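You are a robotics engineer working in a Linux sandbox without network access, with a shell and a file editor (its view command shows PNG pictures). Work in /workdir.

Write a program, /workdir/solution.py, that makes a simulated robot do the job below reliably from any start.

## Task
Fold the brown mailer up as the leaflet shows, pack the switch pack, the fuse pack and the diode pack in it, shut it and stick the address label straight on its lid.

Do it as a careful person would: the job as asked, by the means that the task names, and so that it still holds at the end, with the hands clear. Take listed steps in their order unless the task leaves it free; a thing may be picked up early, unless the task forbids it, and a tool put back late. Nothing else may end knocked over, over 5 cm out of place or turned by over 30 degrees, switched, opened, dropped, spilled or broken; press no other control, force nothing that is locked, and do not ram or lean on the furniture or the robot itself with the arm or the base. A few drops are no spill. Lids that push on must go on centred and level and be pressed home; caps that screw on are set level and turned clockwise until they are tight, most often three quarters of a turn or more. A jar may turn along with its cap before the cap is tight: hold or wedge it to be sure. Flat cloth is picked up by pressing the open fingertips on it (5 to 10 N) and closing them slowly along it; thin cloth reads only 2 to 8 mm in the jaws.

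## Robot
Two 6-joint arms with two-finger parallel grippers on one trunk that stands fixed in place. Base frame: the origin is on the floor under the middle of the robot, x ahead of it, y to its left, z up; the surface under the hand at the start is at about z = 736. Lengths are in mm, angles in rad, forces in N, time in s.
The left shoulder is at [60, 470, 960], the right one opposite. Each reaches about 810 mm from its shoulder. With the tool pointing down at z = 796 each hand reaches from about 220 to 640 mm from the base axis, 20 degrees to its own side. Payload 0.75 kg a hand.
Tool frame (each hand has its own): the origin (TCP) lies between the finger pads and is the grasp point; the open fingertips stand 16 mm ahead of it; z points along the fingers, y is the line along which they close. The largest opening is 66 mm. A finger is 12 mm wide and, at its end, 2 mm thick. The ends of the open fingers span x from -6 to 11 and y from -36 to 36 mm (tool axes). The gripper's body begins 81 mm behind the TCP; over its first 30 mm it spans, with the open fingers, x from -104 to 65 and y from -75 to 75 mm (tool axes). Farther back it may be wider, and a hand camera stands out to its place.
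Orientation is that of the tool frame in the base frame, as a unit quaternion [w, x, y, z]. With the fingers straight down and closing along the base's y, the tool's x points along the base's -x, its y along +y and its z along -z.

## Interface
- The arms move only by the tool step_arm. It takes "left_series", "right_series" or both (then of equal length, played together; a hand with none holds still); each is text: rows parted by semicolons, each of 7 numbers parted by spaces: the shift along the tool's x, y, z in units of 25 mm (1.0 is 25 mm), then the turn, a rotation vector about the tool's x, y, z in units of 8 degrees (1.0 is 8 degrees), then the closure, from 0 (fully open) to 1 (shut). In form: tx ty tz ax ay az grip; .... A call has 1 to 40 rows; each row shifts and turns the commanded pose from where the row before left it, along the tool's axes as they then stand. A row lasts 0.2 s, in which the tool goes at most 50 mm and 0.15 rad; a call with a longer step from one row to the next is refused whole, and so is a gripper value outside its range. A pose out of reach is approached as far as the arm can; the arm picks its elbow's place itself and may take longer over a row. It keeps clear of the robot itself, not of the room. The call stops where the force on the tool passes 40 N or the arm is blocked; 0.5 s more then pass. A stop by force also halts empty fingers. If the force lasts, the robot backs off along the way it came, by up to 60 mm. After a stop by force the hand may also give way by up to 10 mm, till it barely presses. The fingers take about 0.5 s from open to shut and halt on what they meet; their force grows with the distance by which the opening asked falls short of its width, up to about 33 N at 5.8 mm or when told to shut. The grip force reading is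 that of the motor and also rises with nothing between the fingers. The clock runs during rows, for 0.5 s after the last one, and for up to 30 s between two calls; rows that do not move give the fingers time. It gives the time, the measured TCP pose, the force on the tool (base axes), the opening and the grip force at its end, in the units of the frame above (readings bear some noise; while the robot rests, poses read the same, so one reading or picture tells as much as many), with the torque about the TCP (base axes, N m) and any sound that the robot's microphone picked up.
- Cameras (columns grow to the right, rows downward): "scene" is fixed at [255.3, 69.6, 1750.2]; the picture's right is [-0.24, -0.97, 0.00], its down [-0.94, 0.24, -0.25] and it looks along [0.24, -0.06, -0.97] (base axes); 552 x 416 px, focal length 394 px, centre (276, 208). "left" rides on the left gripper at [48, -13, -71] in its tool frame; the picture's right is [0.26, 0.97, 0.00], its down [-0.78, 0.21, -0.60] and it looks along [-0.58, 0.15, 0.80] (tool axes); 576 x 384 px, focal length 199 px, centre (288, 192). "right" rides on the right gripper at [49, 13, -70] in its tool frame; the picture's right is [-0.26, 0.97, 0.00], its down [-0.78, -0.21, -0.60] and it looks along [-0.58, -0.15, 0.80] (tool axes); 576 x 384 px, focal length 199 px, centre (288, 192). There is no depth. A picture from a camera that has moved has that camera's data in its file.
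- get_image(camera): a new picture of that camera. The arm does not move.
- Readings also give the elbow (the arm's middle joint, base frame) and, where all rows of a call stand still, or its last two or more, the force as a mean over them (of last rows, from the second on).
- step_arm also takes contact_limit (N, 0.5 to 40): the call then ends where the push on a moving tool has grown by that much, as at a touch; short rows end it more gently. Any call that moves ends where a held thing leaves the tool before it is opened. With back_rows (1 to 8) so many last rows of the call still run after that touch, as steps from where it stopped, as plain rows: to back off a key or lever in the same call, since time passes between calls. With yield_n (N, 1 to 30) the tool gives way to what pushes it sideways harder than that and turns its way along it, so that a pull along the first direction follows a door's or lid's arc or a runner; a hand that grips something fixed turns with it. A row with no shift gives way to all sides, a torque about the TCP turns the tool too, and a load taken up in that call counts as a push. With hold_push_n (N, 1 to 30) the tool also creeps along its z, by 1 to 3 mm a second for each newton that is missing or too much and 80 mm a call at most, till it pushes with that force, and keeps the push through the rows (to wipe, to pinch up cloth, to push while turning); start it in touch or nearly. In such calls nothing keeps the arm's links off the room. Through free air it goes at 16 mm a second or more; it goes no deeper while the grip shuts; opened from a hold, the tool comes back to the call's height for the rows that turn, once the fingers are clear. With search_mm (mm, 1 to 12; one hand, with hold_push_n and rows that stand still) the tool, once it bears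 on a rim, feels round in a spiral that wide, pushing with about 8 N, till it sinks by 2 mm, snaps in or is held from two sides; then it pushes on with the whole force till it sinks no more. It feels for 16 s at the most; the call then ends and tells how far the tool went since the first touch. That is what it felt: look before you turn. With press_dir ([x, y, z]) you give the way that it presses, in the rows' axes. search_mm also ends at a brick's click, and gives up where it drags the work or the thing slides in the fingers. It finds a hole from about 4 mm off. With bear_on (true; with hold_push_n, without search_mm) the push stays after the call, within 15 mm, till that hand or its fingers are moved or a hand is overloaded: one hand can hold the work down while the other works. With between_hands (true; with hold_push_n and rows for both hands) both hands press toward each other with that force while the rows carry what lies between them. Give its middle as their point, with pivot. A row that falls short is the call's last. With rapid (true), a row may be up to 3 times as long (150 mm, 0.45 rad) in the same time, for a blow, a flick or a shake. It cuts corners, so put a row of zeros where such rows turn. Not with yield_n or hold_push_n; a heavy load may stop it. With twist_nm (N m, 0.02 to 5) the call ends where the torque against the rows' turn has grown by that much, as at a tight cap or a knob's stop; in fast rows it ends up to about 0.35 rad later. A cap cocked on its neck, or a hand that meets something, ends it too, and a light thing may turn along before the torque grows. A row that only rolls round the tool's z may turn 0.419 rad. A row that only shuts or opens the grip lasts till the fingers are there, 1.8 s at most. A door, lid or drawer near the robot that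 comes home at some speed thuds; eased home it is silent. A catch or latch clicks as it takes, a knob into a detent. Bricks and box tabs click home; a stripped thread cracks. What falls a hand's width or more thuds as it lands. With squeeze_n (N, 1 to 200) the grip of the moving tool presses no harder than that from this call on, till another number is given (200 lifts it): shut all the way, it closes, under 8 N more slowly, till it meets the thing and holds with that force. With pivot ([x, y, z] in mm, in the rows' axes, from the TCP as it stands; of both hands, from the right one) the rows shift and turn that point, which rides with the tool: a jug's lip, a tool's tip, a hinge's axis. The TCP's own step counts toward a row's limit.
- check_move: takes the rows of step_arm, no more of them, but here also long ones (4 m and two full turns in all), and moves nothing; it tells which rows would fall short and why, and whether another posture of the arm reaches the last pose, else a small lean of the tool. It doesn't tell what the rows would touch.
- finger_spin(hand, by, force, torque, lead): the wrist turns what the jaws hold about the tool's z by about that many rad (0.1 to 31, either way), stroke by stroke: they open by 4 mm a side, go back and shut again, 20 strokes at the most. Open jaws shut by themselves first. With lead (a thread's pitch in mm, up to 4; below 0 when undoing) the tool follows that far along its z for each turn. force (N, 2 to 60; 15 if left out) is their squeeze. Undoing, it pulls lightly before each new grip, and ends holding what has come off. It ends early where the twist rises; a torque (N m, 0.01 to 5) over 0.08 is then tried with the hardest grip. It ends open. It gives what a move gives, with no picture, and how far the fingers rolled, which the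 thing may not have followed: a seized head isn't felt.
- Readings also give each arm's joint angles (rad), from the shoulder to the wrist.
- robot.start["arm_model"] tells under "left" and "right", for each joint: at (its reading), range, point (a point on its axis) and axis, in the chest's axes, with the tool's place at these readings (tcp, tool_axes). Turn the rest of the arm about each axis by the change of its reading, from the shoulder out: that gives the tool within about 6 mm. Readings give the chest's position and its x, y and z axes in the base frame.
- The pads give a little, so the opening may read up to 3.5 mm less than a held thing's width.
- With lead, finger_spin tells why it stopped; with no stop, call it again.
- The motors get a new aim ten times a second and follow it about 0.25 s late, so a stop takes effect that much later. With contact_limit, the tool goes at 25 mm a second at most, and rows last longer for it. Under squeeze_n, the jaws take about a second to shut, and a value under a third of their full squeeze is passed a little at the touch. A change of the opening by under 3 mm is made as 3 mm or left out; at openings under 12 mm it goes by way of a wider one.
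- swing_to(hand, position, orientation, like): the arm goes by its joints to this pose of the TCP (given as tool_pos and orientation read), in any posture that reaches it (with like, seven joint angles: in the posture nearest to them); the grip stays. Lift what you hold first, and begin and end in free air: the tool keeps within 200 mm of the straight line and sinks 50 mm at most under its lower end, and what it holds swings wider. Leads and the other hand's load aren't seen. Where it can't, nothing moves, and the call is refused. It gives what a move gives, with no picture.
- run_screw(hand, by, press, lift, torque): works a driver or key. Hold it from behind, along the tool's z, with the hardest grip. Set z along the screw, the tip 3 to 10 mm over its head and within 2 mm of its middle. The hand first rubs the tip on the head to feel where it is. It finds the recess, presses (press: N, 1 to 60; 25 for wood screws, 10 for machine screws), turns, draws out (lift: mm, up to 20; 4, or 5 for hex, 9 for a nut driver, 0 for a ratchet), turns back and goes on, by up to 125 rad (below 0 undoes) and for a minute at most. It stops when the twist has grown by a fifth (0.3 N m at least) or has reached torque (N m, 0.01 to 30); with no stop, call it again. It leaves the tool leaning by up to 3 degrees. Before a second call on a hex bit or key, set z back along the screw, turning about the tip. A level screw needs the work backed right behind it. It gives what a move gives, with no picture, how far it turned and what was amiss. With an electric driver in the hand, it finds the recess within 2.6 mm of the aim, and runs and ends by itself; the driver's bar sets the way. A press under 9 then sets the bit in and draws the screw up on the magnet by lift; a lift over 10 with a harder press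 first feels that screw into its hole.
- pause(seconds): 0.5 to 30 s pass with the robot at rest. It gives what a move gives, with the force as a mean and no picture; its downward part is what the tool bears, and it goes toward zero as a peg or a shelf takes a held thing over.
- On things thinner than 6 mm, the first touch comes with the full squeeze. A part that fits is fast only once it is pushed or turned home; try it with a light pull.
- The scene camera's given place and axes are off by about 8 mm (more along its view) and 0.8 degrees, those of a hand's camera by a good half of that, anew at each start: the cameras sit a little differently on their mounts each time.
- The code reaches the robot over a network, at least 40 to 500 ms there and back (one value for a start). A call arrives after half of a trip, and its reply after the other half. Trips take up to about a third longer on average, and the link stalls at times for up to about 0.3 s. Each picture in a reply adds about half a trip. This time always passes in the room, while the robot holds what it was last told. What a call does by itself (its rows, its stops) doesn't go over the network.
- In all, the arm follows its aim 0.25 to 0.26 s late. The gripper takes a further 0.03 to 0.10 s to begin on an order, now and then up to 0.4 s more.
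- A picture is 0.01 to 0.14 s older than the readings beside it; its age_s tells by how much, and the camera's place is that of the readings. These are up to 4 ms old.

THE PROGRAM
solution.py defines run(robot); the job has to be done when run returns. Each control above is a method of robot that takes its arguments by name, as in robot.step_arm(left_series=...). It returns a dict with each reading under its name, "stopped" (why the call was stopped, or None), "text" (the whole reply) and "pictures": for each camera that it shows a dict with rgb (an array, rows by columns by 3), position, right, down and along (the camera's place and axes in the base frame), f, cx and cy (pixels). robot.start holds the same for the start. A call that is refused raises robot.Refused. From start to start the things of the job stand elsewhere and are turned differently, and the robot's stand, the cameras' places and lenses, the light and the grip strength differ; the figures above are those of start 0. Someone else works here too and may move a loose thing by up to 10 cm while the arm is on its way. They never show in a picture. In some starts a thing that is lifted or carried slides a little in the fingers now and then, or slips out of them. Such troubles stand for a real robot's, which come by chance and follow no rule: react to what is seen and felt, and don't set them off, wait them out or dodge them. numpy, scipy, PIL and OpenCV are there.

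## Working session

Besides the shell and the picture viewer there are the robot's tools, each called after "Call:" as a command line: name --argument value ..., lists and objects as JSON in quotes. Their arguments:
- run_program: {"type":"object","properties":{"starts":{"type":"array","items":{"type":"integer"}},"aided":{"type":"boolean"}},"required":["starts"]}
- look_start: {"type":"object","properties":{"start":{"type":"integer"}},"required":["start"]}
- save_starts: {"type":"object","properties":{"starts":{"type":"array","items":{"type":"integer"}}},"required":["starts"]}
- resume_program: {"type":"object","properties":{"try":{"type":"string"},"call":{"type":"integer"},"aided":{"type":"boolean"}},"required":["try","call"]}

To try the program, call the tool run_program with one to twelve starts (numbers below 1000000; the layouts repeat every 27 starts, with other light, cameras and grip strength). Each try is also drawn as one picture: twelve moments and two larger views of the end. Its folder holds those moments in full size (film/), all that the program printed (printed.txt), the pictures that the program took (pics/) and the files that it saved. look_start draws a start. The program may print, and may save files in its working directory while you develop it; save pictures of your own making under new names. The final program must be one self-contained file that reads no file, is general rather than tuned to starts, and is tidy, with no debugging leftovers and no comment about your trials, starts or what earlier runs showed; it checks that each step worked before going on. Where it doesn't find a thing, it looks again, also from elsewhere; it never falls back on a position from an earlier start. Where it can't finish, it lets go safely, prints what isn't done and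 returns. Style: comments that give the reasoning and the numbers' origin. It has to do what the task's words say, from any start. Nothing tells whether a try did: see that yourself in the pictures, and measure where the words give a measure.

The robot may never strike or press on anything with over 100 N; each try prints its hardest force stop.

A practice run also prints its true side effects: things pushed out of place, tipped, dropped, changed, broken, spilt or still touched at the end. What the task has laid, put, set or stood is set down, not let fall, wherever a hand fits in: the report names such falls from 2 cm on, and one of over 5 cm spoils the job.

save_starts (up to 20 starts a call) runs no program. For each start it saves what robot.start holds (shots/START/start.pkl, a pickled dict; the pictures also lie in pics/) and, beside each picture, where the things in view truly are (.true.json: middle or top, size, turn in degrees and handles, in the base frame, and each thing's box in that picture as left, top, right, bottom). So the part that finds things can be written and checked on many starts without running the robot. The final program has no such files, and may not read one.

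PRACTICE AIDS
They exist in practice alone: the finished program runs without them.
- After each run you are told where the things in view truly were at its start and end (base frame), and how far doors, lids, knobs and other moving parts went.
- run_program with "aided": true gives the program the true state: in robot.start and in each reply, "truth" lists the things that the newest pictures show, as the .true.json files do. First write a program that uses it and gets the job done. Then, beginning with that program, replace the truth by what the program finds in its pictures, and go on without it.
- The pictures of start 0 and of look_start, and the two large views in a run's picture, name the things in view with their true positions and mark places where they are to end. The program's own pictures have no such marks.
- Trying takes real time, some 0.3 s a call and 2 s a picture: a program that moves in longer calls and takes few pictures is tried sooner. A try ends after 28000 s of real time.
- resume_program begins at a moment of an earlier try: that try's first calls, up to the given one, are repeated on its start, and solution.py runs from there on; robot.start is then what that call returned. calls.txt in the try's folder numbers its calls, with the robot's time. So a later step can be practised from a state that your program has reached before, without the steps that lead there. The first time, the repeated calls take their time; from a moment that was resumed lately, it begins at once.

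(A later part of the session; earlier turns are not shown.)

View /workdir/v/all0.png

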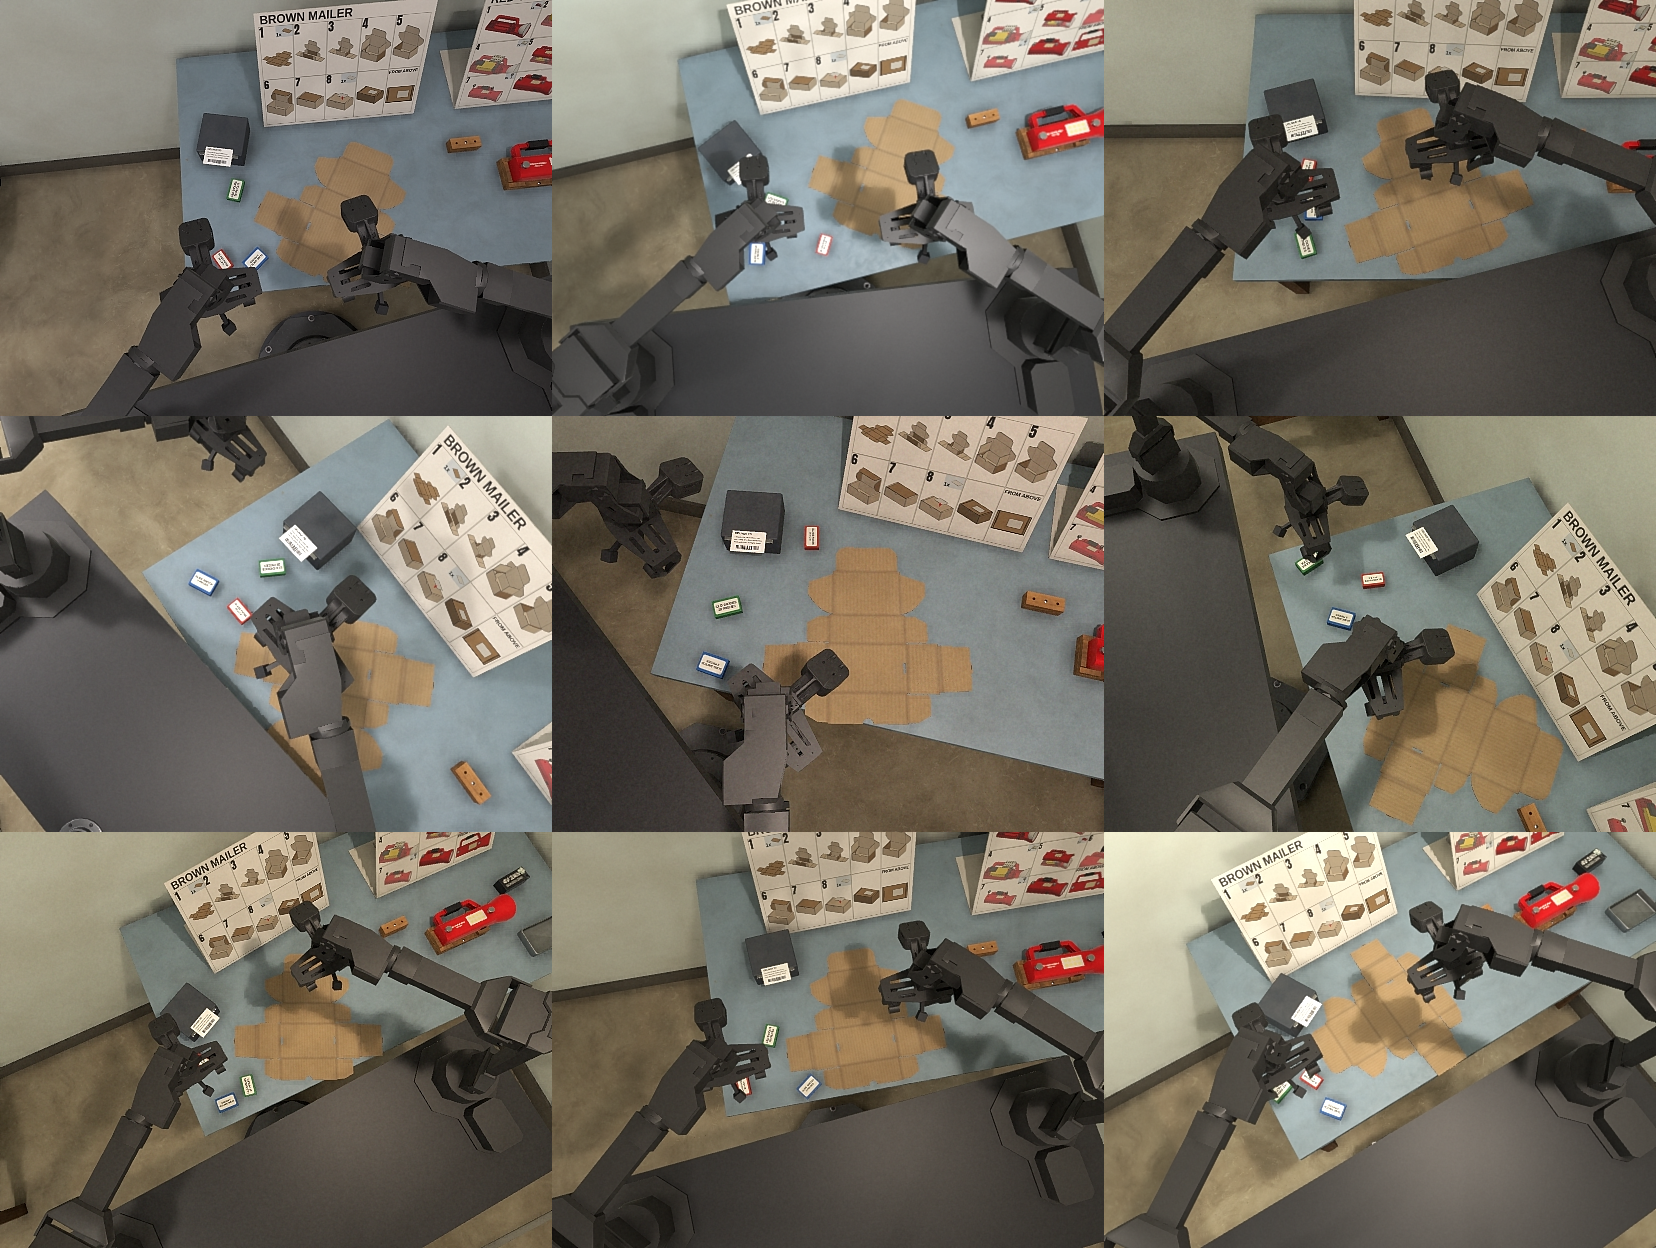

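View /workdir/v/all1.png

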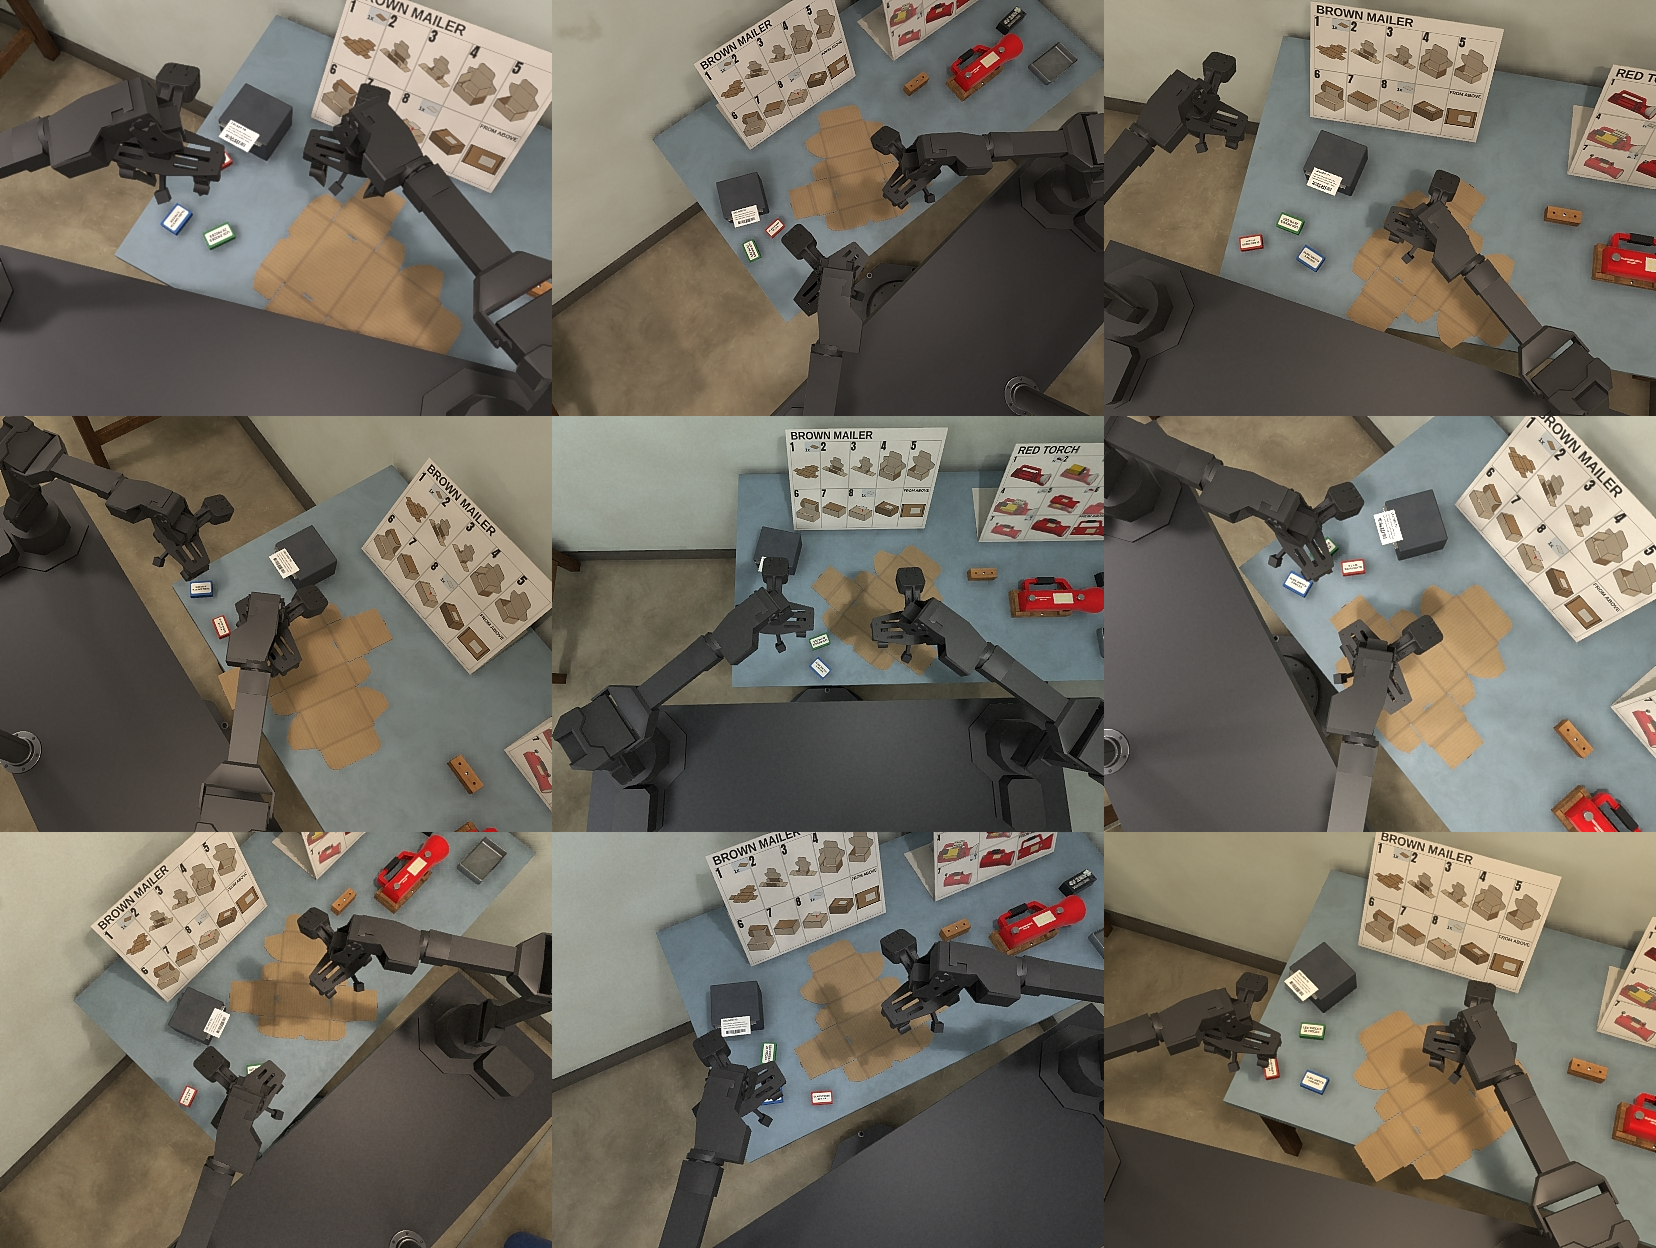

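View /workdir/v/all2.png

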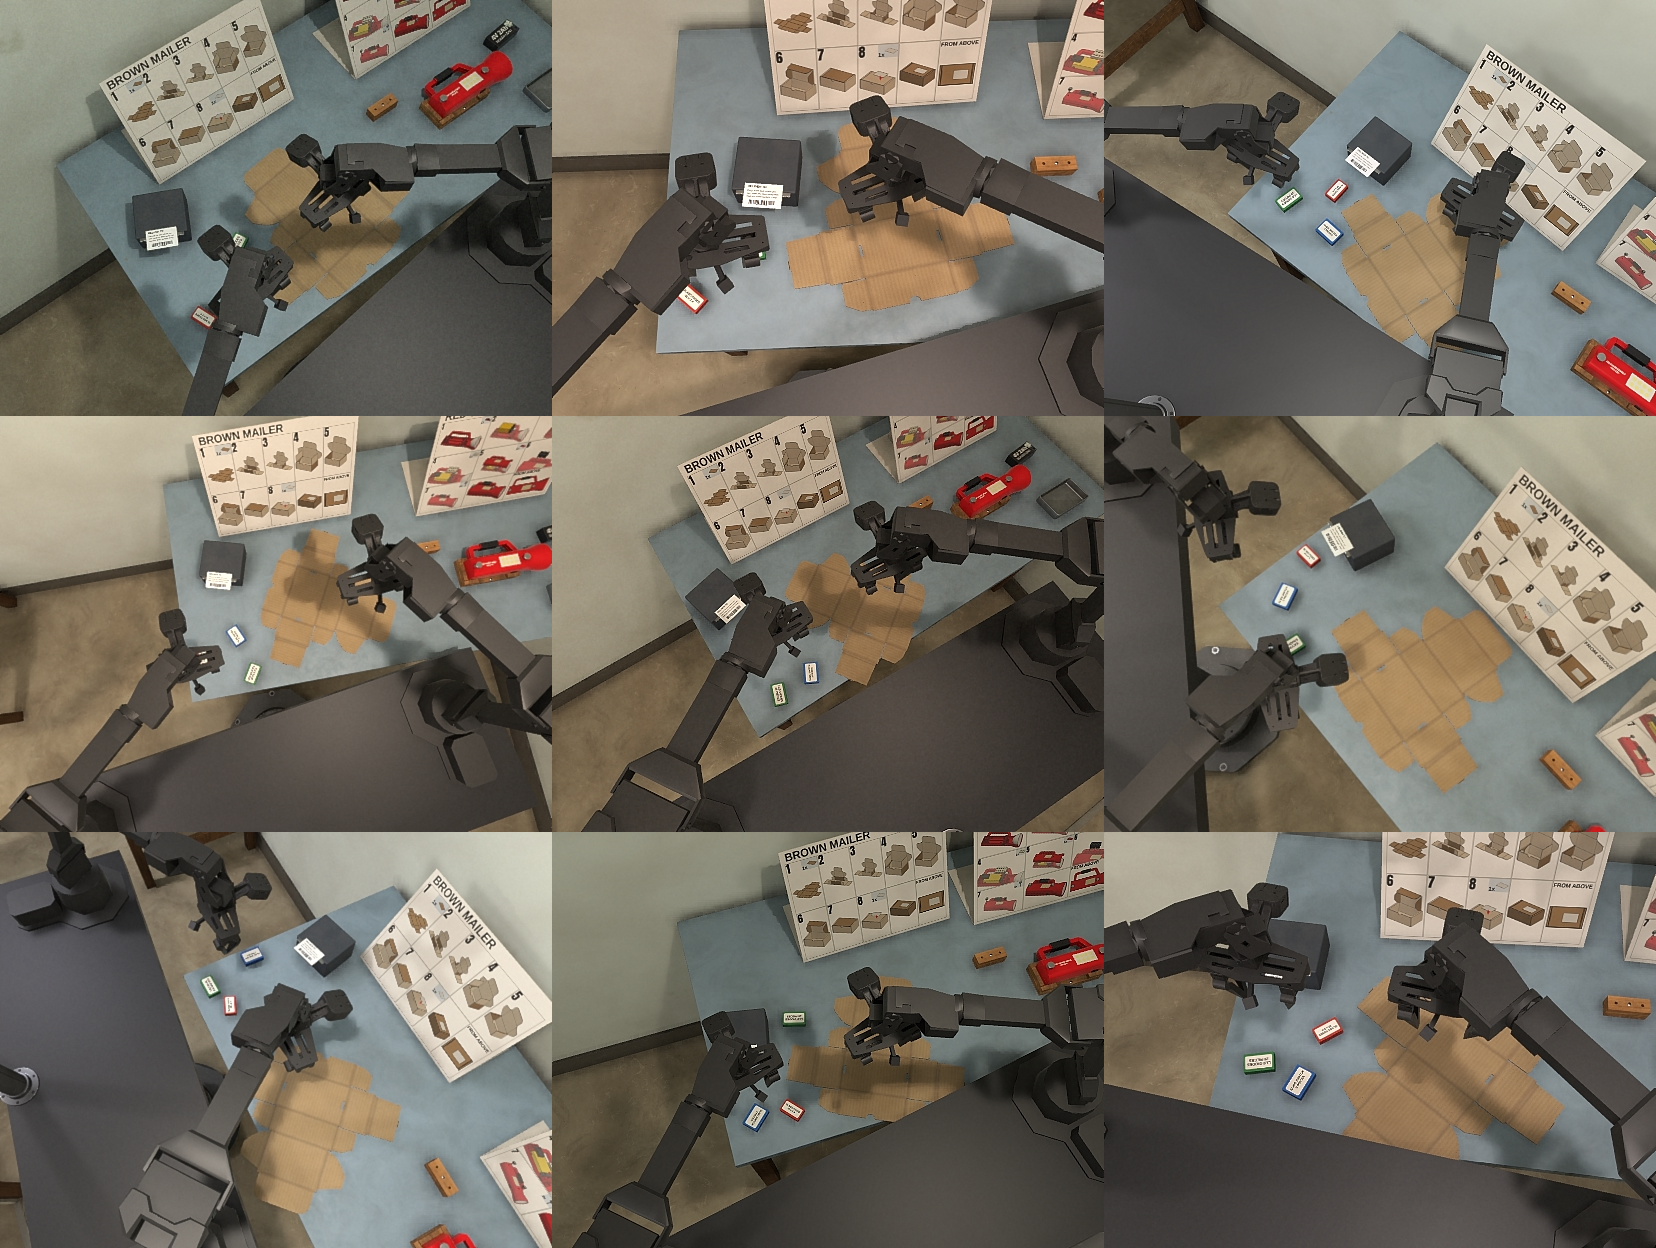

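View /workdir/v/leaf.png

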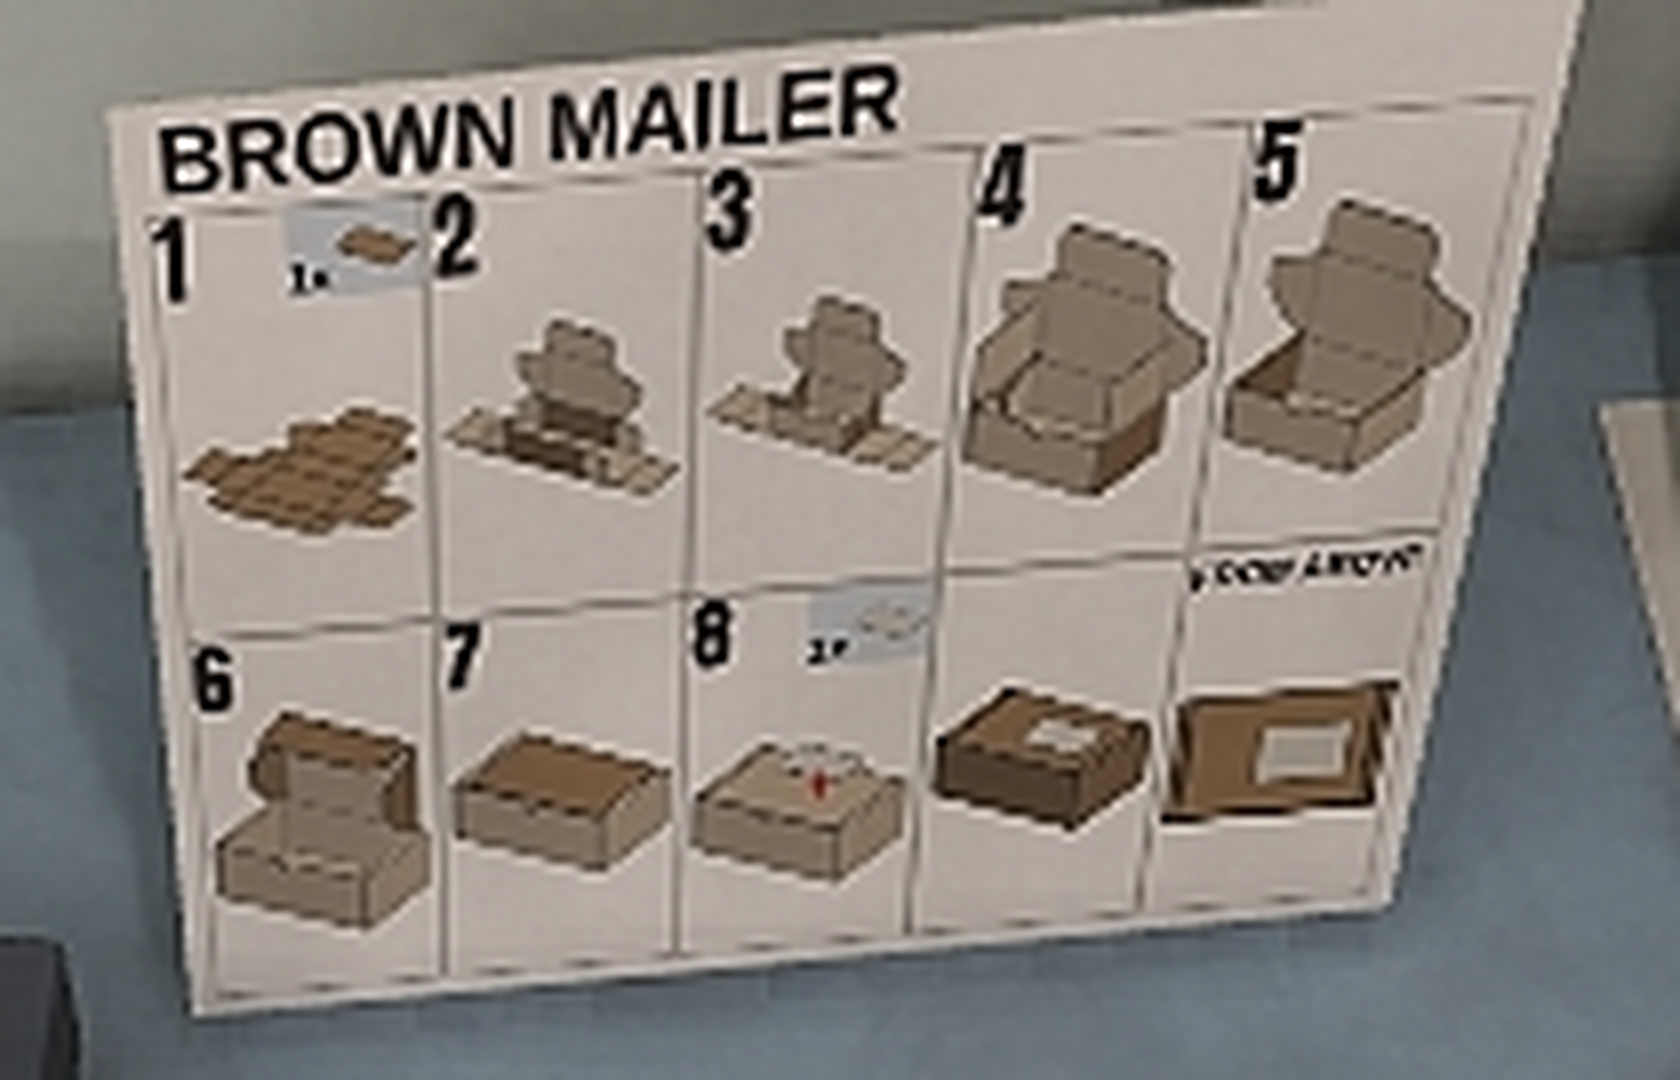

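```bash
cd /workdir; cat > tru.py <<'E'
import json,pickle,numpy as np
def truth(s):
    T={}
    for c in ['scene','right','left']:
        for t in json.load(open(f'shots/{s}/pics/000_{c}.true.json'))['things']:
            T[t['name']]=t
    return T
if __name__=='__main__':
    names={}
    for s in range(27):
        T=truth(s); st=pickle.load(open(f'shots/{s}/start.pkl','rb'))
        f=lambda n: (f"{T[n]['centre'][0]:.0f},{T[n]['centre'][1]:.0f},{T[n]['centre'][2]:.0f}/{T[n]['yaw']:.0f}" if n in T else '-')
        print(s,f('brown mailer'),T['brown mailer']['size'],'|',f('switch pack'),f('fuse pack'),f('diode pack'),'|',f('address label'),st['pictures']['scene']['position'].round(),st['pictures']['scene']['f'])
        m=T['brown mailer']; a=np.radians(m['yaw']); R=np.array([[np.cos(a),np.sin(a),0],[-np.sin(a),np.cos(a),0],[0,0,1]]); c=np.array(m['centre'])
        for n,t in T.items():
            if 'pivot' in t:
                names.setdefault(n,[]).append(np.r_[R@(t['centre']-c),R@(t['pivot']-c),R@t['axis'],R@(t['handles'][0]-c) if 'handles' in t else [0,0,0],t['shut_open'],t['now']])
            else: names.setdefault(n,[]).append(np.r_[t['size']])
    np.set_printoptions(suppress=True,linewidth=200)
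    for n,v in names.items(): print(n,len(v),np.mean(v,0).round(1),np.std(v,0).max().round(1))
E
python3 tru.py; python3 -c "
import cv2,scipy,numpy,PIL;print(cv2.__version__,scipy.__version__,numpy.__version__)
import matplotlib" ; python3 -c "import mujoco"; which gcc g++ ffmpeg
```

```text
0 406,-111,738/-129 [166.0, 103.0, 3.0] | 404,105,744/122 424,185,744/-158 598,109,744/-28 | 674,129,812/-113 [ 255.   70. 1750.] 394.5
1 408,-194,744/-116 [166.0, 103.0, 3.0] | 297,167,751/-8 301,-8,751/-22 427,106,751/-116 | 508,169,818/-57 [ 260.  -11. 1790.] 400.8
2 334,-116,747/-86 [166.0, 103.0, 3.0] | 418,158,754/167 510,154,754/154 340,193,754/-176 | 586,145,821/-88 [  91.   94. 1730.] 451.2
3 373,-90,737/127 [166.0, 103.0, 3.0] | 294,248,743/-71 308,144,743/-93 429,169,743/143 | 493,155,811/-92 [ 208.  -84. 1757.] 470.1
4 550,-93,747/-41 [166.0, 103.0, 3.0] | 308,115,753/121 647,206,753/-130 406,197,753/-25 | 521,258,821/-44 [ 350. -202. 1787.] 510.7
5 483,-221,749/-131 [166.0, 103.0, 3.0] | 357,49,756/148 453,124,756/171 320,213,756/-158 | 577,152,823/-78 [ 317. -436. 1807.] 512.5
6 338,-195,736/-117 [166.0, 103.0, 3.0] | 288,94,742/85 426,105,742/38 302,19,742/-14 | 504,43,810/-66 [ 192.  -24. 1774.] 364.3
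7 351,-141,742/-96 [166.0, 103.0, 3.0] | 277,38,749/-58 323,204,749/-1 436,105,749/-26 | 576,47,816/-91 [ 193.   16. 1790.] 390.6
8 460,-242,746/3 [166.0, 103.0, 3.0] | 305,65,753/39 399,77,753/27 413,158,753/112 | 541,6,820/-60 [ 117.   46. 1732.] 390.5
9 306,-177,746/157 [166.0, 103.0, 3.0] | 328,151,752/160 473,103,752/-43 314,56,752/131 | 513,63,820/-107 [  19. -145. 1735.] 505.0
10 457,-106,748/-118 [166.0, 103.0, 3.0] | 338,182,754/-123 539,165,754/-89 536,258,754/163 | 605,203,822/-117 [ 302.  173. 1804.] 359.7
11 380,-49,743/160 [166.0, 103.0, 3.0] | 290,185,750/-105 281,330,750/118 354,261,750/87 | 459,206,817/-93 [  70.  -44. 2060.] 571.5
12 444,-133,750/172 [166.0, 103.0, 3.0] | 321,161,757/151 311,44,757/-101 385,41,757/-94 | 517,79,824/-92 [ 143. -468. 2066.] 571.5
13 419,-147,741/-131 [166.0, 103.0, 3.0] | 273,19,748/-135 461,137,748/32 353,20,748/109 | 568,156,815/-104 [ 201.   14. 1786.] 349.7
14 387,-164,748/-79 [166.0, 103.0, 3.0] | 279,143,755/-58 407,116,755/159 367,183,755/15 | 511,141,822/-103 [ 331. -145. 1783.] 459.5
15 416,-266,732/-137 [166.0, 103.0, 3.0] | 288,96,739/-41 432,160,739/-66 355,-29,739/-125 | 516,-33,806/-67 [ 242.   14. 1794.] 377.2
16 424,-132,750/-93 [166.0, 103.0, 3.0] | 405,188,756/66 335,83,756/-117 503,142,756/146 | 585,177,824/-115 [ 201.  153. 1726.] 388.1
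17 391,-250,747/-43 [166.0, 103.0, 3.0] | 385,54,753/-99 395,162,753/-154 508,96,753/-83 | 587,139,821/-124 [ -12. -192. 2004.] 571.5
18 349,-214,736/-88 [166.0, 103.0, 3.0] | 371,64,743/-17 402,150,743/17 485,-15,743/-68 | 591,110,810/-122 [  86.  194. 2036.] 571.5
19 368,-236,746/-94 [166.0, 103.0, 3.0] | 511,98,753/-33 372,166,753/-145 438,32,753/-7 | 504,-7,820/-110 [ 130.  -16. 1715.] 525.0
20 334,-262,738/-116 [166.0, 103.0, 3.0] | 325,-56,744/-101 424,-11,744/173 343,75,744/162 | 498,-41,811/-98 [  -4. -381. 2043.] 571.5
21 472,-243,744/144 [166.0, 103.0, 3.0] | 421,-6,750/16 387,105,750/-13 300,-19,750/-39 | 576,-11,818/-114 [ 251.  -81. 1759.] 344.3
22 358,-180,737/-52 [166.0, 103.0, 3.0] | 293,75,743/-25 444,155,743/133 285,176,743/164 | 537,183,810/-72 [ 113.  130. 1703.] 360.6
23 606,-180,751/-66 [166.0, 103.0, 3.0] | 385,97,757/58 453,189,757/-57 383,-25,757/25 | 527,185,825/-72 [ 509. -318. 1804.] 470.6
24 424,-253,741/139 [166.0, 103.0, 3.0] | 423,178,748/-177 313,56,748/73 282,131,748/-83 | 557,95,815/-71 [ 247. -430. 1747.] 408.2
25 320,-148,744/-125 [166.0, 103.0, 3.0] | 350,159,750/124 327,74,750/-149 540,-33,750/64 | 482,125,818/-111 [ -50.  152. 2068.] 571.5
26 393,-179,741/62 [166.0, 103.0, 3.0] | 274,100,748/-16 387,74,748/133 295,185,748/109 | 459,171,815/-86 [   2. -133. 1718.] 545.3
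brown mailer 27 [166. 103.   3.] 0.0
switch pack 27 [56. 40. 16.] 0.0
brown mailer inside 27 [122.  76.] 0.0
fuse pack 27 [52. 32. 16.] 0.0
diode pack 27 [58. 36. 16.] 0.0
address label 27 [70. 46.  0.] 0.0
brown mailer right front ear 21 [102.4 -81.6   0.   79.9 -83.6   0.    0.   -1.    0.  119.3 -77.7   0.   90.    0.    0. ] 0.8
brown mailer front wall 24 [ -0.1 -82.6   0.    0.  -51.4   0.   -1.   -0.    0.    0.    0.    0.   90.    0.    0. ] 0.6
brown mailer right outer wall 24 [114.9  -0.1   0.   83.1  -0.    0.   -0.   -1.    0.    0.    0.    0.   90.    0.    0. ] 0.8
brown mailer right wall top 16 [149.8   0.1   0.  146.4   0.1   0.    0.   -1.    0.    0.    0.    0.   90.    0.    0. ] 1.0
brown mailer left front ear 20 [-102.5  -81.6    0.   -80.   -83.8    0.    -0.     1.     0.  -119.5  -77.7    0.    90.     0.     0. ] 0.9
brown mailer right inner wall 13 [183.8   0.3   0.  153.    0.1   0.    0.   -1.    0.  207.1   0.3   0.   90.    0.    0. ] 1.3
brown mailer right back ear 18 [102.4  81.6   0.   79.9  83.7   0.    0.   -1.    0.  119.3  77.9   0.   90.    0.    0. ] 0.7
brown mailer back wall 26 [-0.  83.2  0.  -0.1 51.5  0.   1.  -0.   0.   0.   0.   0.  90.   0.   0. ] 0.6
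brown mailer left outer wall 22 [-115.    -0.     0.   -83.4   -0.     0.    -0.     1.     0.     0.     0.     0.    90.     0.     0. ] 0.8
brown mailer left wall top 18 [-150.     0.1    0.  -146.4    0.2    0.     0.     1.     0.     0.     0.     0.    90.     0.     0. ] 1.0
brown mailer left inner wall 13 [-183.8    0.4    0.  -153.2    0.3    0.     0.     1.     0.  -207.3    0.4    0.    90.     0.     0. ] 1.2
label feeder 7 [120. 118.  75.] 0.0
brown mailer left back ear 16 [-102.6   81.5    0.   -80.1   83.7    0.    -0.     1.     0.  -119.5   77.7    0.    90.     0.     0. ] 1.0
brown mailer lid 12 [  0.1 164.5   0.    0.2 114.4   0.    1.    0.    0.    0.    0.    0.   90.    0.    0. ] 1.0
brown mailer right lid wing 8 [ 95.1 164.4   0.   72.2 162.8   0.   -0.   -1.    0.  118.  173.9   0.   90.    0.    0. ] 1.1
brown mailer left lid wing 8 [ -95.1  164.4    0.   -72.3  162.9    0.    -0.     1.     0.  -118.1  174.1    0.    90.     0.     0. ] 1.1
brown mailer tuck flap 4 [ -0.1 242.1   0.    0.  213.8   0.    1.    0.    0.   -0.2 262.1   0.   90.    0.    0. ] 1.9
4.12.0 1.16.1 2.3.5Traceback (most recent call last):
  File "<string>", line 3, in <module>
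    import matplotlib
ModuleNotFoundError: No module named 'matplotlib'
which: no gcc in (/usr/local/sbin:/usr/local/bin:/usr/sbin:/usr/bin:/sbin:/bin)
which: no g++ in (/usr/local/sbin:/usr/local/bin:/usr/sbin:/usr/bin:/sbin:/bin)
which: no ffmpeg in (/usr/local/sbin:/usr/local/bin:/usr/sbin:/usr/bin:/sbin:/bin)
```

```bash
cd /workdir
cat > solution.py <<'E'
import numpy as np, time, os, pickle
from scipy.spatial.transform import Rotation as Rot
def q2R(q): return Rot.from_quat([q[1],q[2],q[3],q[0]]).as_matrix()
def run(robot):
    print(os.getcwd(), [a for a in dir(robot) if not a.startswith('_')])
    s=robot.start
    def show(r):
        print(r['time'],r['left_tool_pos'],r['left_orientation'],r['right_tool_pos'],r['right_orientation'],r['right_wrist_force'],r['stopped'],list(r.get('pictures',{})))
    show(s)
    for i in range(3):
        t=time.time(); r=robot.step_arm(left_series="0 0 0 0 0 0 0",right_series="0 0 0 0 0 0 0"); show(r); print('dt',time.time()-t)
    print(r['text']); print(r.keys())
    r=robot.step_arm(left_series=";".join(["0 1.5 0 0 0 0 0"]*4),right_series=";".join(["0 -1.5 0 0 0 0 1"]*4)); show(r)
    for i in range(2):
        r=robot.step_arm(left_series="0 0 0 0 0 0 0",right_series="0 0 0 0 0 0 1"); show(r)
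    t=time.time(); r=robot.get_image(camera='scene'); print('dt',time.time()-t); print(r['text'], r.keys())
    print(r.get('truth'))
    r=robot.get_image(camera='right')
    r=robot.step_arm(left_series=";".join(["0 -1.5 0 0 0 0 0"]*4),right_series=";".join(["0 1.5 0 0 0 0 1"]*4)); show(r)
    r=robot.pause(seconds=1); show(r)
    r=robot.check_move(left_series="-30 0 0 0 0 0 0; 30 0 0 0 0 0 0"); print(r)
    r=robot.check_move(left_series="0 0 3 0 0 0 0"); print(r)
E
```

```text
(no output)
```

Call:
run_program --starts '[7]' --aided true

```text
start 7: the program ran to its end; ended at 13 s after 12 calls; force stops 0; side effects: none; picture: runs/003_start7/film.png
truly, at the start (base frame, mm): brown mailer middle [351.0, -141.0, 742.0], turned -96.0 degrees; switch pack middle [277.0, 38.0, 749.0], turned -58.0 degrees; brown mailer inside top [355.0, -141.0, 744.0], turned -96.0 degrees; fuse pack middle [323.0, 204.0, 749.0], turned -1.0 degrees; diode pack middle [436.0, 105.0, 749.0], turned -26.0 degrees; address label middle [576.0, 47.0, 816.0], turned -91.0 degrees; brown mailer right outer wall middle [339.0, -255.0, 742.0], turned to -0.0 degrees (shut 90.0, open 0.0); brown mailer right back ear middle [422.0, -252.0, 742.0], turned to 0.0 degrees (shut 90.0, open 0.0); brown mailer right wall top middle [336.0, -290.0, 742.0], turned to -0.0 degrees (shut 90.0, open 0.0); brown mailer back wall middle [434.0, -150.0, 742.0], turned to -0.0 degrees (shut 90.0, open 0.0); brown mailer right front ear middle [259.0, -234.0, 742.0], turned to -0.0 degrees (shut 90.0, open 0.0); brown mailer front wall middle [269.0, -132.0, 742.0], turned to 0.0 degrees (shut 90.0, open 0.0); brown mailer right inner wall middle [332.0, -324.0, 742.0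], turned to -0.0 degrees (shut 90.0, open 0.0); brown mailer left inner wall middle [371.0, 42.0, 742.0], turned to -0.0 degrees (shut 90.0, open 0.0); brown mailer right lid wing middle [505.0, -253.0, 742.0], turned to 0.0 degrees (shut 90.0, open 0.0); brown mailer lid middle [515.0, -158.0, 742.0], turned to -0.0 degrees (shut 90.0, open 0.0)
truly, at the end (base frame, mm): brown mailer middle [351.0, -141.0, 742.0], turned -96.0 degrees; switch pack middle [277.0, 38.0, 749.0], turned -58.0 degrees; brown mailer inside top [355.0, -141.0, 744.0], turned -96.0 degrees; fuse pack middle [323.0, 204.0, 749.0], turned -1.0 degrees; diode pack middle [436.0, 105.0, 749.0], turned -26.0 degrees; address label middle [576.0, 47.0, 816.0], turned -91.0 degrees; brown mailer right outer wall middle [339.0, -255.0, 742.0], turned to -0.0 degrees (shut 90.0, open 0.0); brown mailer right back ear middle [422.0, -252.0, 742.0], turned to 0.0 degrees (shut 90.0, open 0.0); brown mailer right wall top middle [336.0, -290.0, 742.0], turned to -0.0 degrees (shut 90.0, open 0.0); brown mailer back wall middle [434.0, -150.0, 742.0], turned to -0.0 degrees (shut 90.0, open 0.0); brown mailer right front ear middle [259.0, -234.0, 742.0], turned to -0.0 degrees (shut 90.0, open 0.0); brown mailer front wall middle [269.0, -132.0, 742.0], turned to 0.0 degrees (shut 90.0, open 0.0); brown mailer right inner wall middle [332.0, -324.0, 742.0], turned to -0.0 degrees (shut 90.0, open 0.0); brown mailer left inner wall middle [371.0, 42.0, 742.0], turned to -0.0 degrees (shut 90.0, open 0.0); brown mailer right lid wing middle [505.0, -253.0, 742.0], turned to 0.0 degrees (shut 90.0, open 0.0); brown mailer lid middle [515.0, -158.0, 742.0], turned to -0.0 degrees (shut 90.0, open 0.0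)
truly, parts that move: brown mailer right outer wall turns from 90 (shut) to 0 (open) degrees: -0 at the start, -0 to -0 on the way, -0 at the end; brown mailer right back ear turns from 90 (shut) to 0 (open) degrees: 0 at the start, 0 to 0 on the way, 0 at the end; brown mailer right wall top turns from 90 (shut) to 0 (open) degrees: -0 at the start, -0 to -0 on the way, -0 at the end; brown mailer back wall turns from 90 (shut) to 0 (open) degrees: -0 at the start, -0 to -0 on the way, -0 at the end; brown mailer right front ear turns from 90 (shut) to 0 (open) degrees: -0 at the start, -0 to -0 on the way, -0 at the end; brown mailer front wall turns from 90 (shut) to 0 (open) degrees: 0 at the start, 0 to 0 on the way, 0 at the end; brown mailer right inner wall turns from 90 (shut) to 0 (open) degrees: -0 at the start, -0 to -0 on the way, -0 at the end; brown mailer left inner wall turns from 90 (shut) to 0 (open) degrees: -0 at the start, -0 to -0 on the way, -0 at the end
', 'centre': [323.0, 204.0, 749.0], 'size': [52.0, 32.0, 16.0], 'yaw': -1.0, 'tilt': 0, 'foot_top_z': [741.0, 757.0]}, {'name': 'diode pack', 'centre': [436.0, 105.0, 749.0], 'size': [58.0, 36.0, 16.0], 'yaw': -26.0, 'tilt': 0, 'foot_top_z': [741.0, 757.0]}, {'name': 'address label', 'centre': [576.0, 47.0, 816.0], 'size': [70.0, 46.0, 0.0], 'yaw': -91.0, 'tilt': 0, 'foot_top_z': [816.0, 817.0]}, {'name': 'brown mailer right outer wall', 'centre': [339.0, -255.0, 742.0], 'moves': 'turns', 'axis': [-0.99, 0.1, 0.0], 'pivot': [343.0, -224.0, 742.0], 'now': -0.0, 'shut_open': [90.0, 0.0]}, {'name': 'brown mailer right back ear', 'centre': [422.0, -252.0, 742.0], 'handles': [[416.0, -268.0, 742.0]], 'moves': 'turns', 'axis': [-0.99, 0.1, 0.0], 'pivot': [426.0, -229.0, 742.0], 'now': 0.0, 'shut_open':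 [90.0, 0.0]}, {'name': 'brown mailer right wall top', 'centre': [336.0, -290.0, 742.0], 'moves': 'turns', 'axis': [-0.99, 0.1, 0.0], 'pivot': [336.0, -287.0, 742.0], 'now': -0.0, 'shut_open': [90.0, 0.0]}, {'name': 'brown mailer back wall', 'centre': [434.0, -150.0, 742.0], 'moves': 'turns', 'axis': [-0.1, -0.99, 0.0], 'pivot': [403.0, -146.0, 742.0], 'now': -0.0, 'shut_open': [90.0, 0.0]}, {'name': 'brown mailer right front ear', 'centre': [259.0, -234.0, 742.0], 'handles': [[261.0, -252.0, 742.0]], 'moves': 'turns', 'axis': [-0.99, 0.1, 0.0], 'pivot': [260.0, -212.0, 742.0], 'now': -0.0, 'shut_open': [90.0, 0.0]}, {'name': 'brown mailer front wall', 'centre': [269.0, -132.0, 742.0], 'moves': 'turns', 'axis': [0.1, 0.99, 0.0], 'pivot': [300.0, -136.0, 742.0], 'now': 0.0, 'shut_open': [90.0, 0.0]}, {'name': 'brown mailer right inner wall', 'centre': [332.0, -324.0, 742.0], 'handles': [[330.0, -347.0, 742.0]], 'moves': 'turns', 'axis': [-0.99, 0.1, 0.0], 'pivot': [335.0, -293.0, 742.0], 'now': -0.0, 'shut_open': [90.0, 0.0]}, {'name': 'brown mailer left inner wall', 'centre': [371.0, 42.0, 742.0], 'handles': [[373.0, 65.0, 742.0]], 'moves': 'turns', 'axis': [0.99, -0.1, 0.0], 'pivot': [367.0, 11.0, 742.0], 'now': -0.0, 'shut_open': [90.0, 0.0]}, {'name': 'brown mailer right lid wing', 'centre': [505.0, -253.0, 742.0], 'handles': [[512.0, -277.0, 742.0]], 'moves': 'turns', 'axis': [-0.99, 0.1, 0.0], 'pivot': [506.0, -230.0, 742.0], 'now': 0.0, 'shut_open': [90.0, 0.0]}, {'name': 'brown mailer lid', 'centre': [515.0, -158.0, 742.0], 'moves': 'turns', 'axis': [-0.1, -0.99, 0.0], 'pivot': [465.0, -153.0, 742.0], 'now': -0.0, 'shut_open': [90.0, 0.0]}], 'pictures': {}}
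```

```bash
cd /workdir; ls -R runs | head -50; cat runs/003_start7/calls.txt | cut -c1-200; cut -c1-420 runs/003_start7/printed.txt
```

```text
runs:
003_start7

runs/003_start7:
calls.txt
film
film.png
pics
printed.txt
solution.py

runs/003_start7/film:
00_0s.png
01_0s.png
02_6s.png
03_6s.png
04_6s.png
05_7s.png
06_7s.png
07_12s.png
08_12s.png
09_12s.png
10_13s.png
11_13s.png

runs/003_start7/pics:
000_left.json
000_left.png
000_right.json
000_right.png
000_scene.json
000_scene.png
008_scene.json
008_scene.png
009_right.json
009_right.png
1 0.9 s step_arm
2 2.0 s step_arm
3 3.1 s step_arm
4 4.8 s step_arm
5 5.9 s step_arm
6 7.0 s step_arm
7 7.4 s get_image
8 8.0 s get_image
9 9.9 s step_arm
10 11.7 s pause
11 12.1 s check_move
12 12.5 s check_move
/workdir/runs/003_start7 ['Refused', 'start']
0.0 [316.0, 161.1, 1037.9] [-0.003, 0.0, 1.0, 0.004] [364.8, -205.8, 1029.9] [-0.004, 0.0, 1.0, -0.004] [0.4, -0.1, -0.7] None ['scene', 'right', 'left']
0.9 [316.1, 161.3, 1037.9] [-0.003, 0.0, 1.0, 0.005] [364.8, -205.7, 1029.9] [-0.004, -0.001, 1.0, -0.004] [1.9, 2.2, 1.6] None []
dt 0.5229630470275879
2.0 [316.1, 161.3, 1037.9] [-0.003, 0.0, 1.0, 0.005] [364.8, -205.7, 1029.9] [-0.004, -0.001, 1.0, -0.004] [2.9, 1.8, 0.5] None []
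dt 0.5238687992095947
3.1 [316.1, 161.3, 1037.9] [-0.003, 0.0, 1.0, 0.005] [364.8, -205.7, 1029.9] [-0.004, -0.001, 1.0, -0.004] [1.7, 1.7, 2.4] None []
dt 0.5270180702209473
time: 3.1
left_tool_pos: [316.1, 161.3, 1037.9]
left_orientation: [-0.003, 0.0, 1.0, 0.005]
left_wrist_force: [2.2, -1.0, 1.0]
left_mean force: [1.81, -1.59, 1.41]
left_ft_torque: [-0.03, 0.1, -0.03]
left_gripper_width: 65.9
left_grip_force: 0.1
left_joint angles: [0.88, 0.15, 0.0, 1.454, -0.002, 1.55, 0.878]
left_elbow: [126.0, 390.0, 1248.1]
right_tool_pos: [364.8, -205.7, 1029.9]
right_orientation: [-0.004, -0.001, 1.0, -0.004]
right_wrist_force: [1.7, 1.7, 2.4]
right_mean force: [1.67, 2.23, 1.63]
right_ft_torque: [-0.08, 0.02, 0.02]
right_gripper_width: 65.9
right_grip_force: 0.0
right_joint angles: [0.716, 0.157, 0.0, 1.471, 0.0, 1.522, 0.714]
right_elbow: [140.1, -401.1, 1247.1]
left joints allow a turn about the tool's z of: [3.84, -2.094]
right joints allow a turn about the tool's z of: [2.269, -3.665]
chest position: [0.1, 0.0, 960.0]
chest axes: [[1.0, 0.0, 0.0], [0.0, 1.0, 0.0], [0.0, 0.0, 1.0]]
dict_keys(['stopped', 'text', 'time', 'left_tool_pos', 'left_orientation', 'left_wrist_force', 'left_mean force', 'left_ft_torque', 'left_gripper_width', 'left_grip_force', 'left_joint angles', 'left_elbow', 'right_tool_pos', 'right_orientation', 'right_wrist_force', 'right_mean force', 'right_ft_torque', 'right_gripper_width', 'right_grip_force', 'right_joint angles', 'right_elbow', "left joints allow a turn about t
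4.8 [317.5, 307.9, 1036.0] [-0.01, 0.001, 1.0, 0.007] [366.4, -352.8, 1027.3] [-0.01, -0.001, 1.0, -0.004] [11.0, 5.2, 3.9] None []
5.9 [317.6, 309.7, 1035.8] [-0.01, 0.0, 1.0, 0.007] [366.2, -354.0, 1027.1] [-0.011, 0.0, 1.0, -0.003] [11.1, 4.9, 3.5] None []
7.0 [317.6, 309.7, 1035.8] [-0.01, 0.0, 1.0, 0.007] [366.2, -354.0, 1027.1] [-0.011, 0.0, 1.0, -0.003] [11.3, 4.8, 3.5] None []
dt 0.4940211772918701
taken dict_keys(['stopped', 'text', 'taken', 'truth', 'pictures'])
[{'name': 'brown mailer', 'centre': [351.0, -141.0, 742.0], 'size': [166.0, 103.0, 3.0], 'yaw': -96.0, 'tilt': 0, 'foot_top_z': [741.0, 744.0]}, {'name': 'switch pack', 'centre': [277.0, 38.0, 749.0], 'size': [56.0, 40.0, 16.0], 'yaw': -58.0, 'tilt': 0, 'foot_top_z': [741.0, 757.0]}, {'name': 'brown mailer inside', 'top': [355.0, -141.0, 744.0], 'size': [122.0, 76.0], 'yaw': -96.0}, {'name': 'fuse pack', 'centre': [3
9.9 [315.0, 164.9, 1041.9] [0.0, -0.001, 1.0, 0.002] [363.5, -208.6, 1032.8] [0.0, 0.0, 1.0, 0.0] [-9.0, -7.6, -5.5] None []
11.7 [315.3, 163.5, 1041.7] [0.0, -0.001, 1.0, 0.002] [363.6, -207.7, 1032.9] [0.0, 0.0, 1.0, 0.0] [-9.0, -9.4, -6.7] None []
{'stopped': None, 'text': 'left hand would fall short: row 1, 2 (row 1: the arm is stretched; short by 568.0 mm and 0.0 rad; another posture of the arm reaches the last pose)', 'left hand would fall short': 'row 1, 2 (row 1: the arm is stretched; short by 568.0 mm and 0.0 rad; another posture of the arm reaches the last pose)', 'truth': [{'name': 'brown mailer', 'centre': [351.0, -141.0, 742.0], 'size': [166.0, 103.0
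{'stopped': None, 'text': 'every row is in reach', 'every row is in reach': '', 'truth': [{'name': 'brown mailer', 'centre': [351.0, -141.0, 742.0], 'size': [166.0, 103.0, 3.0], 'yaw': -96.0, 'tilt': 0, 'foot_top_z': [741.0, 744.0]}, {'name': 'switch pack', 'centre': [277.0, 38.0, 749.0], 'size': [56.0, 40.0, 16.0], 'yaw': -58.0, 'tilt': 0, 'foot_top_z': [741.0, 757.0]}, {'name': 'brown mailer inside', 'top': [355.0,
```

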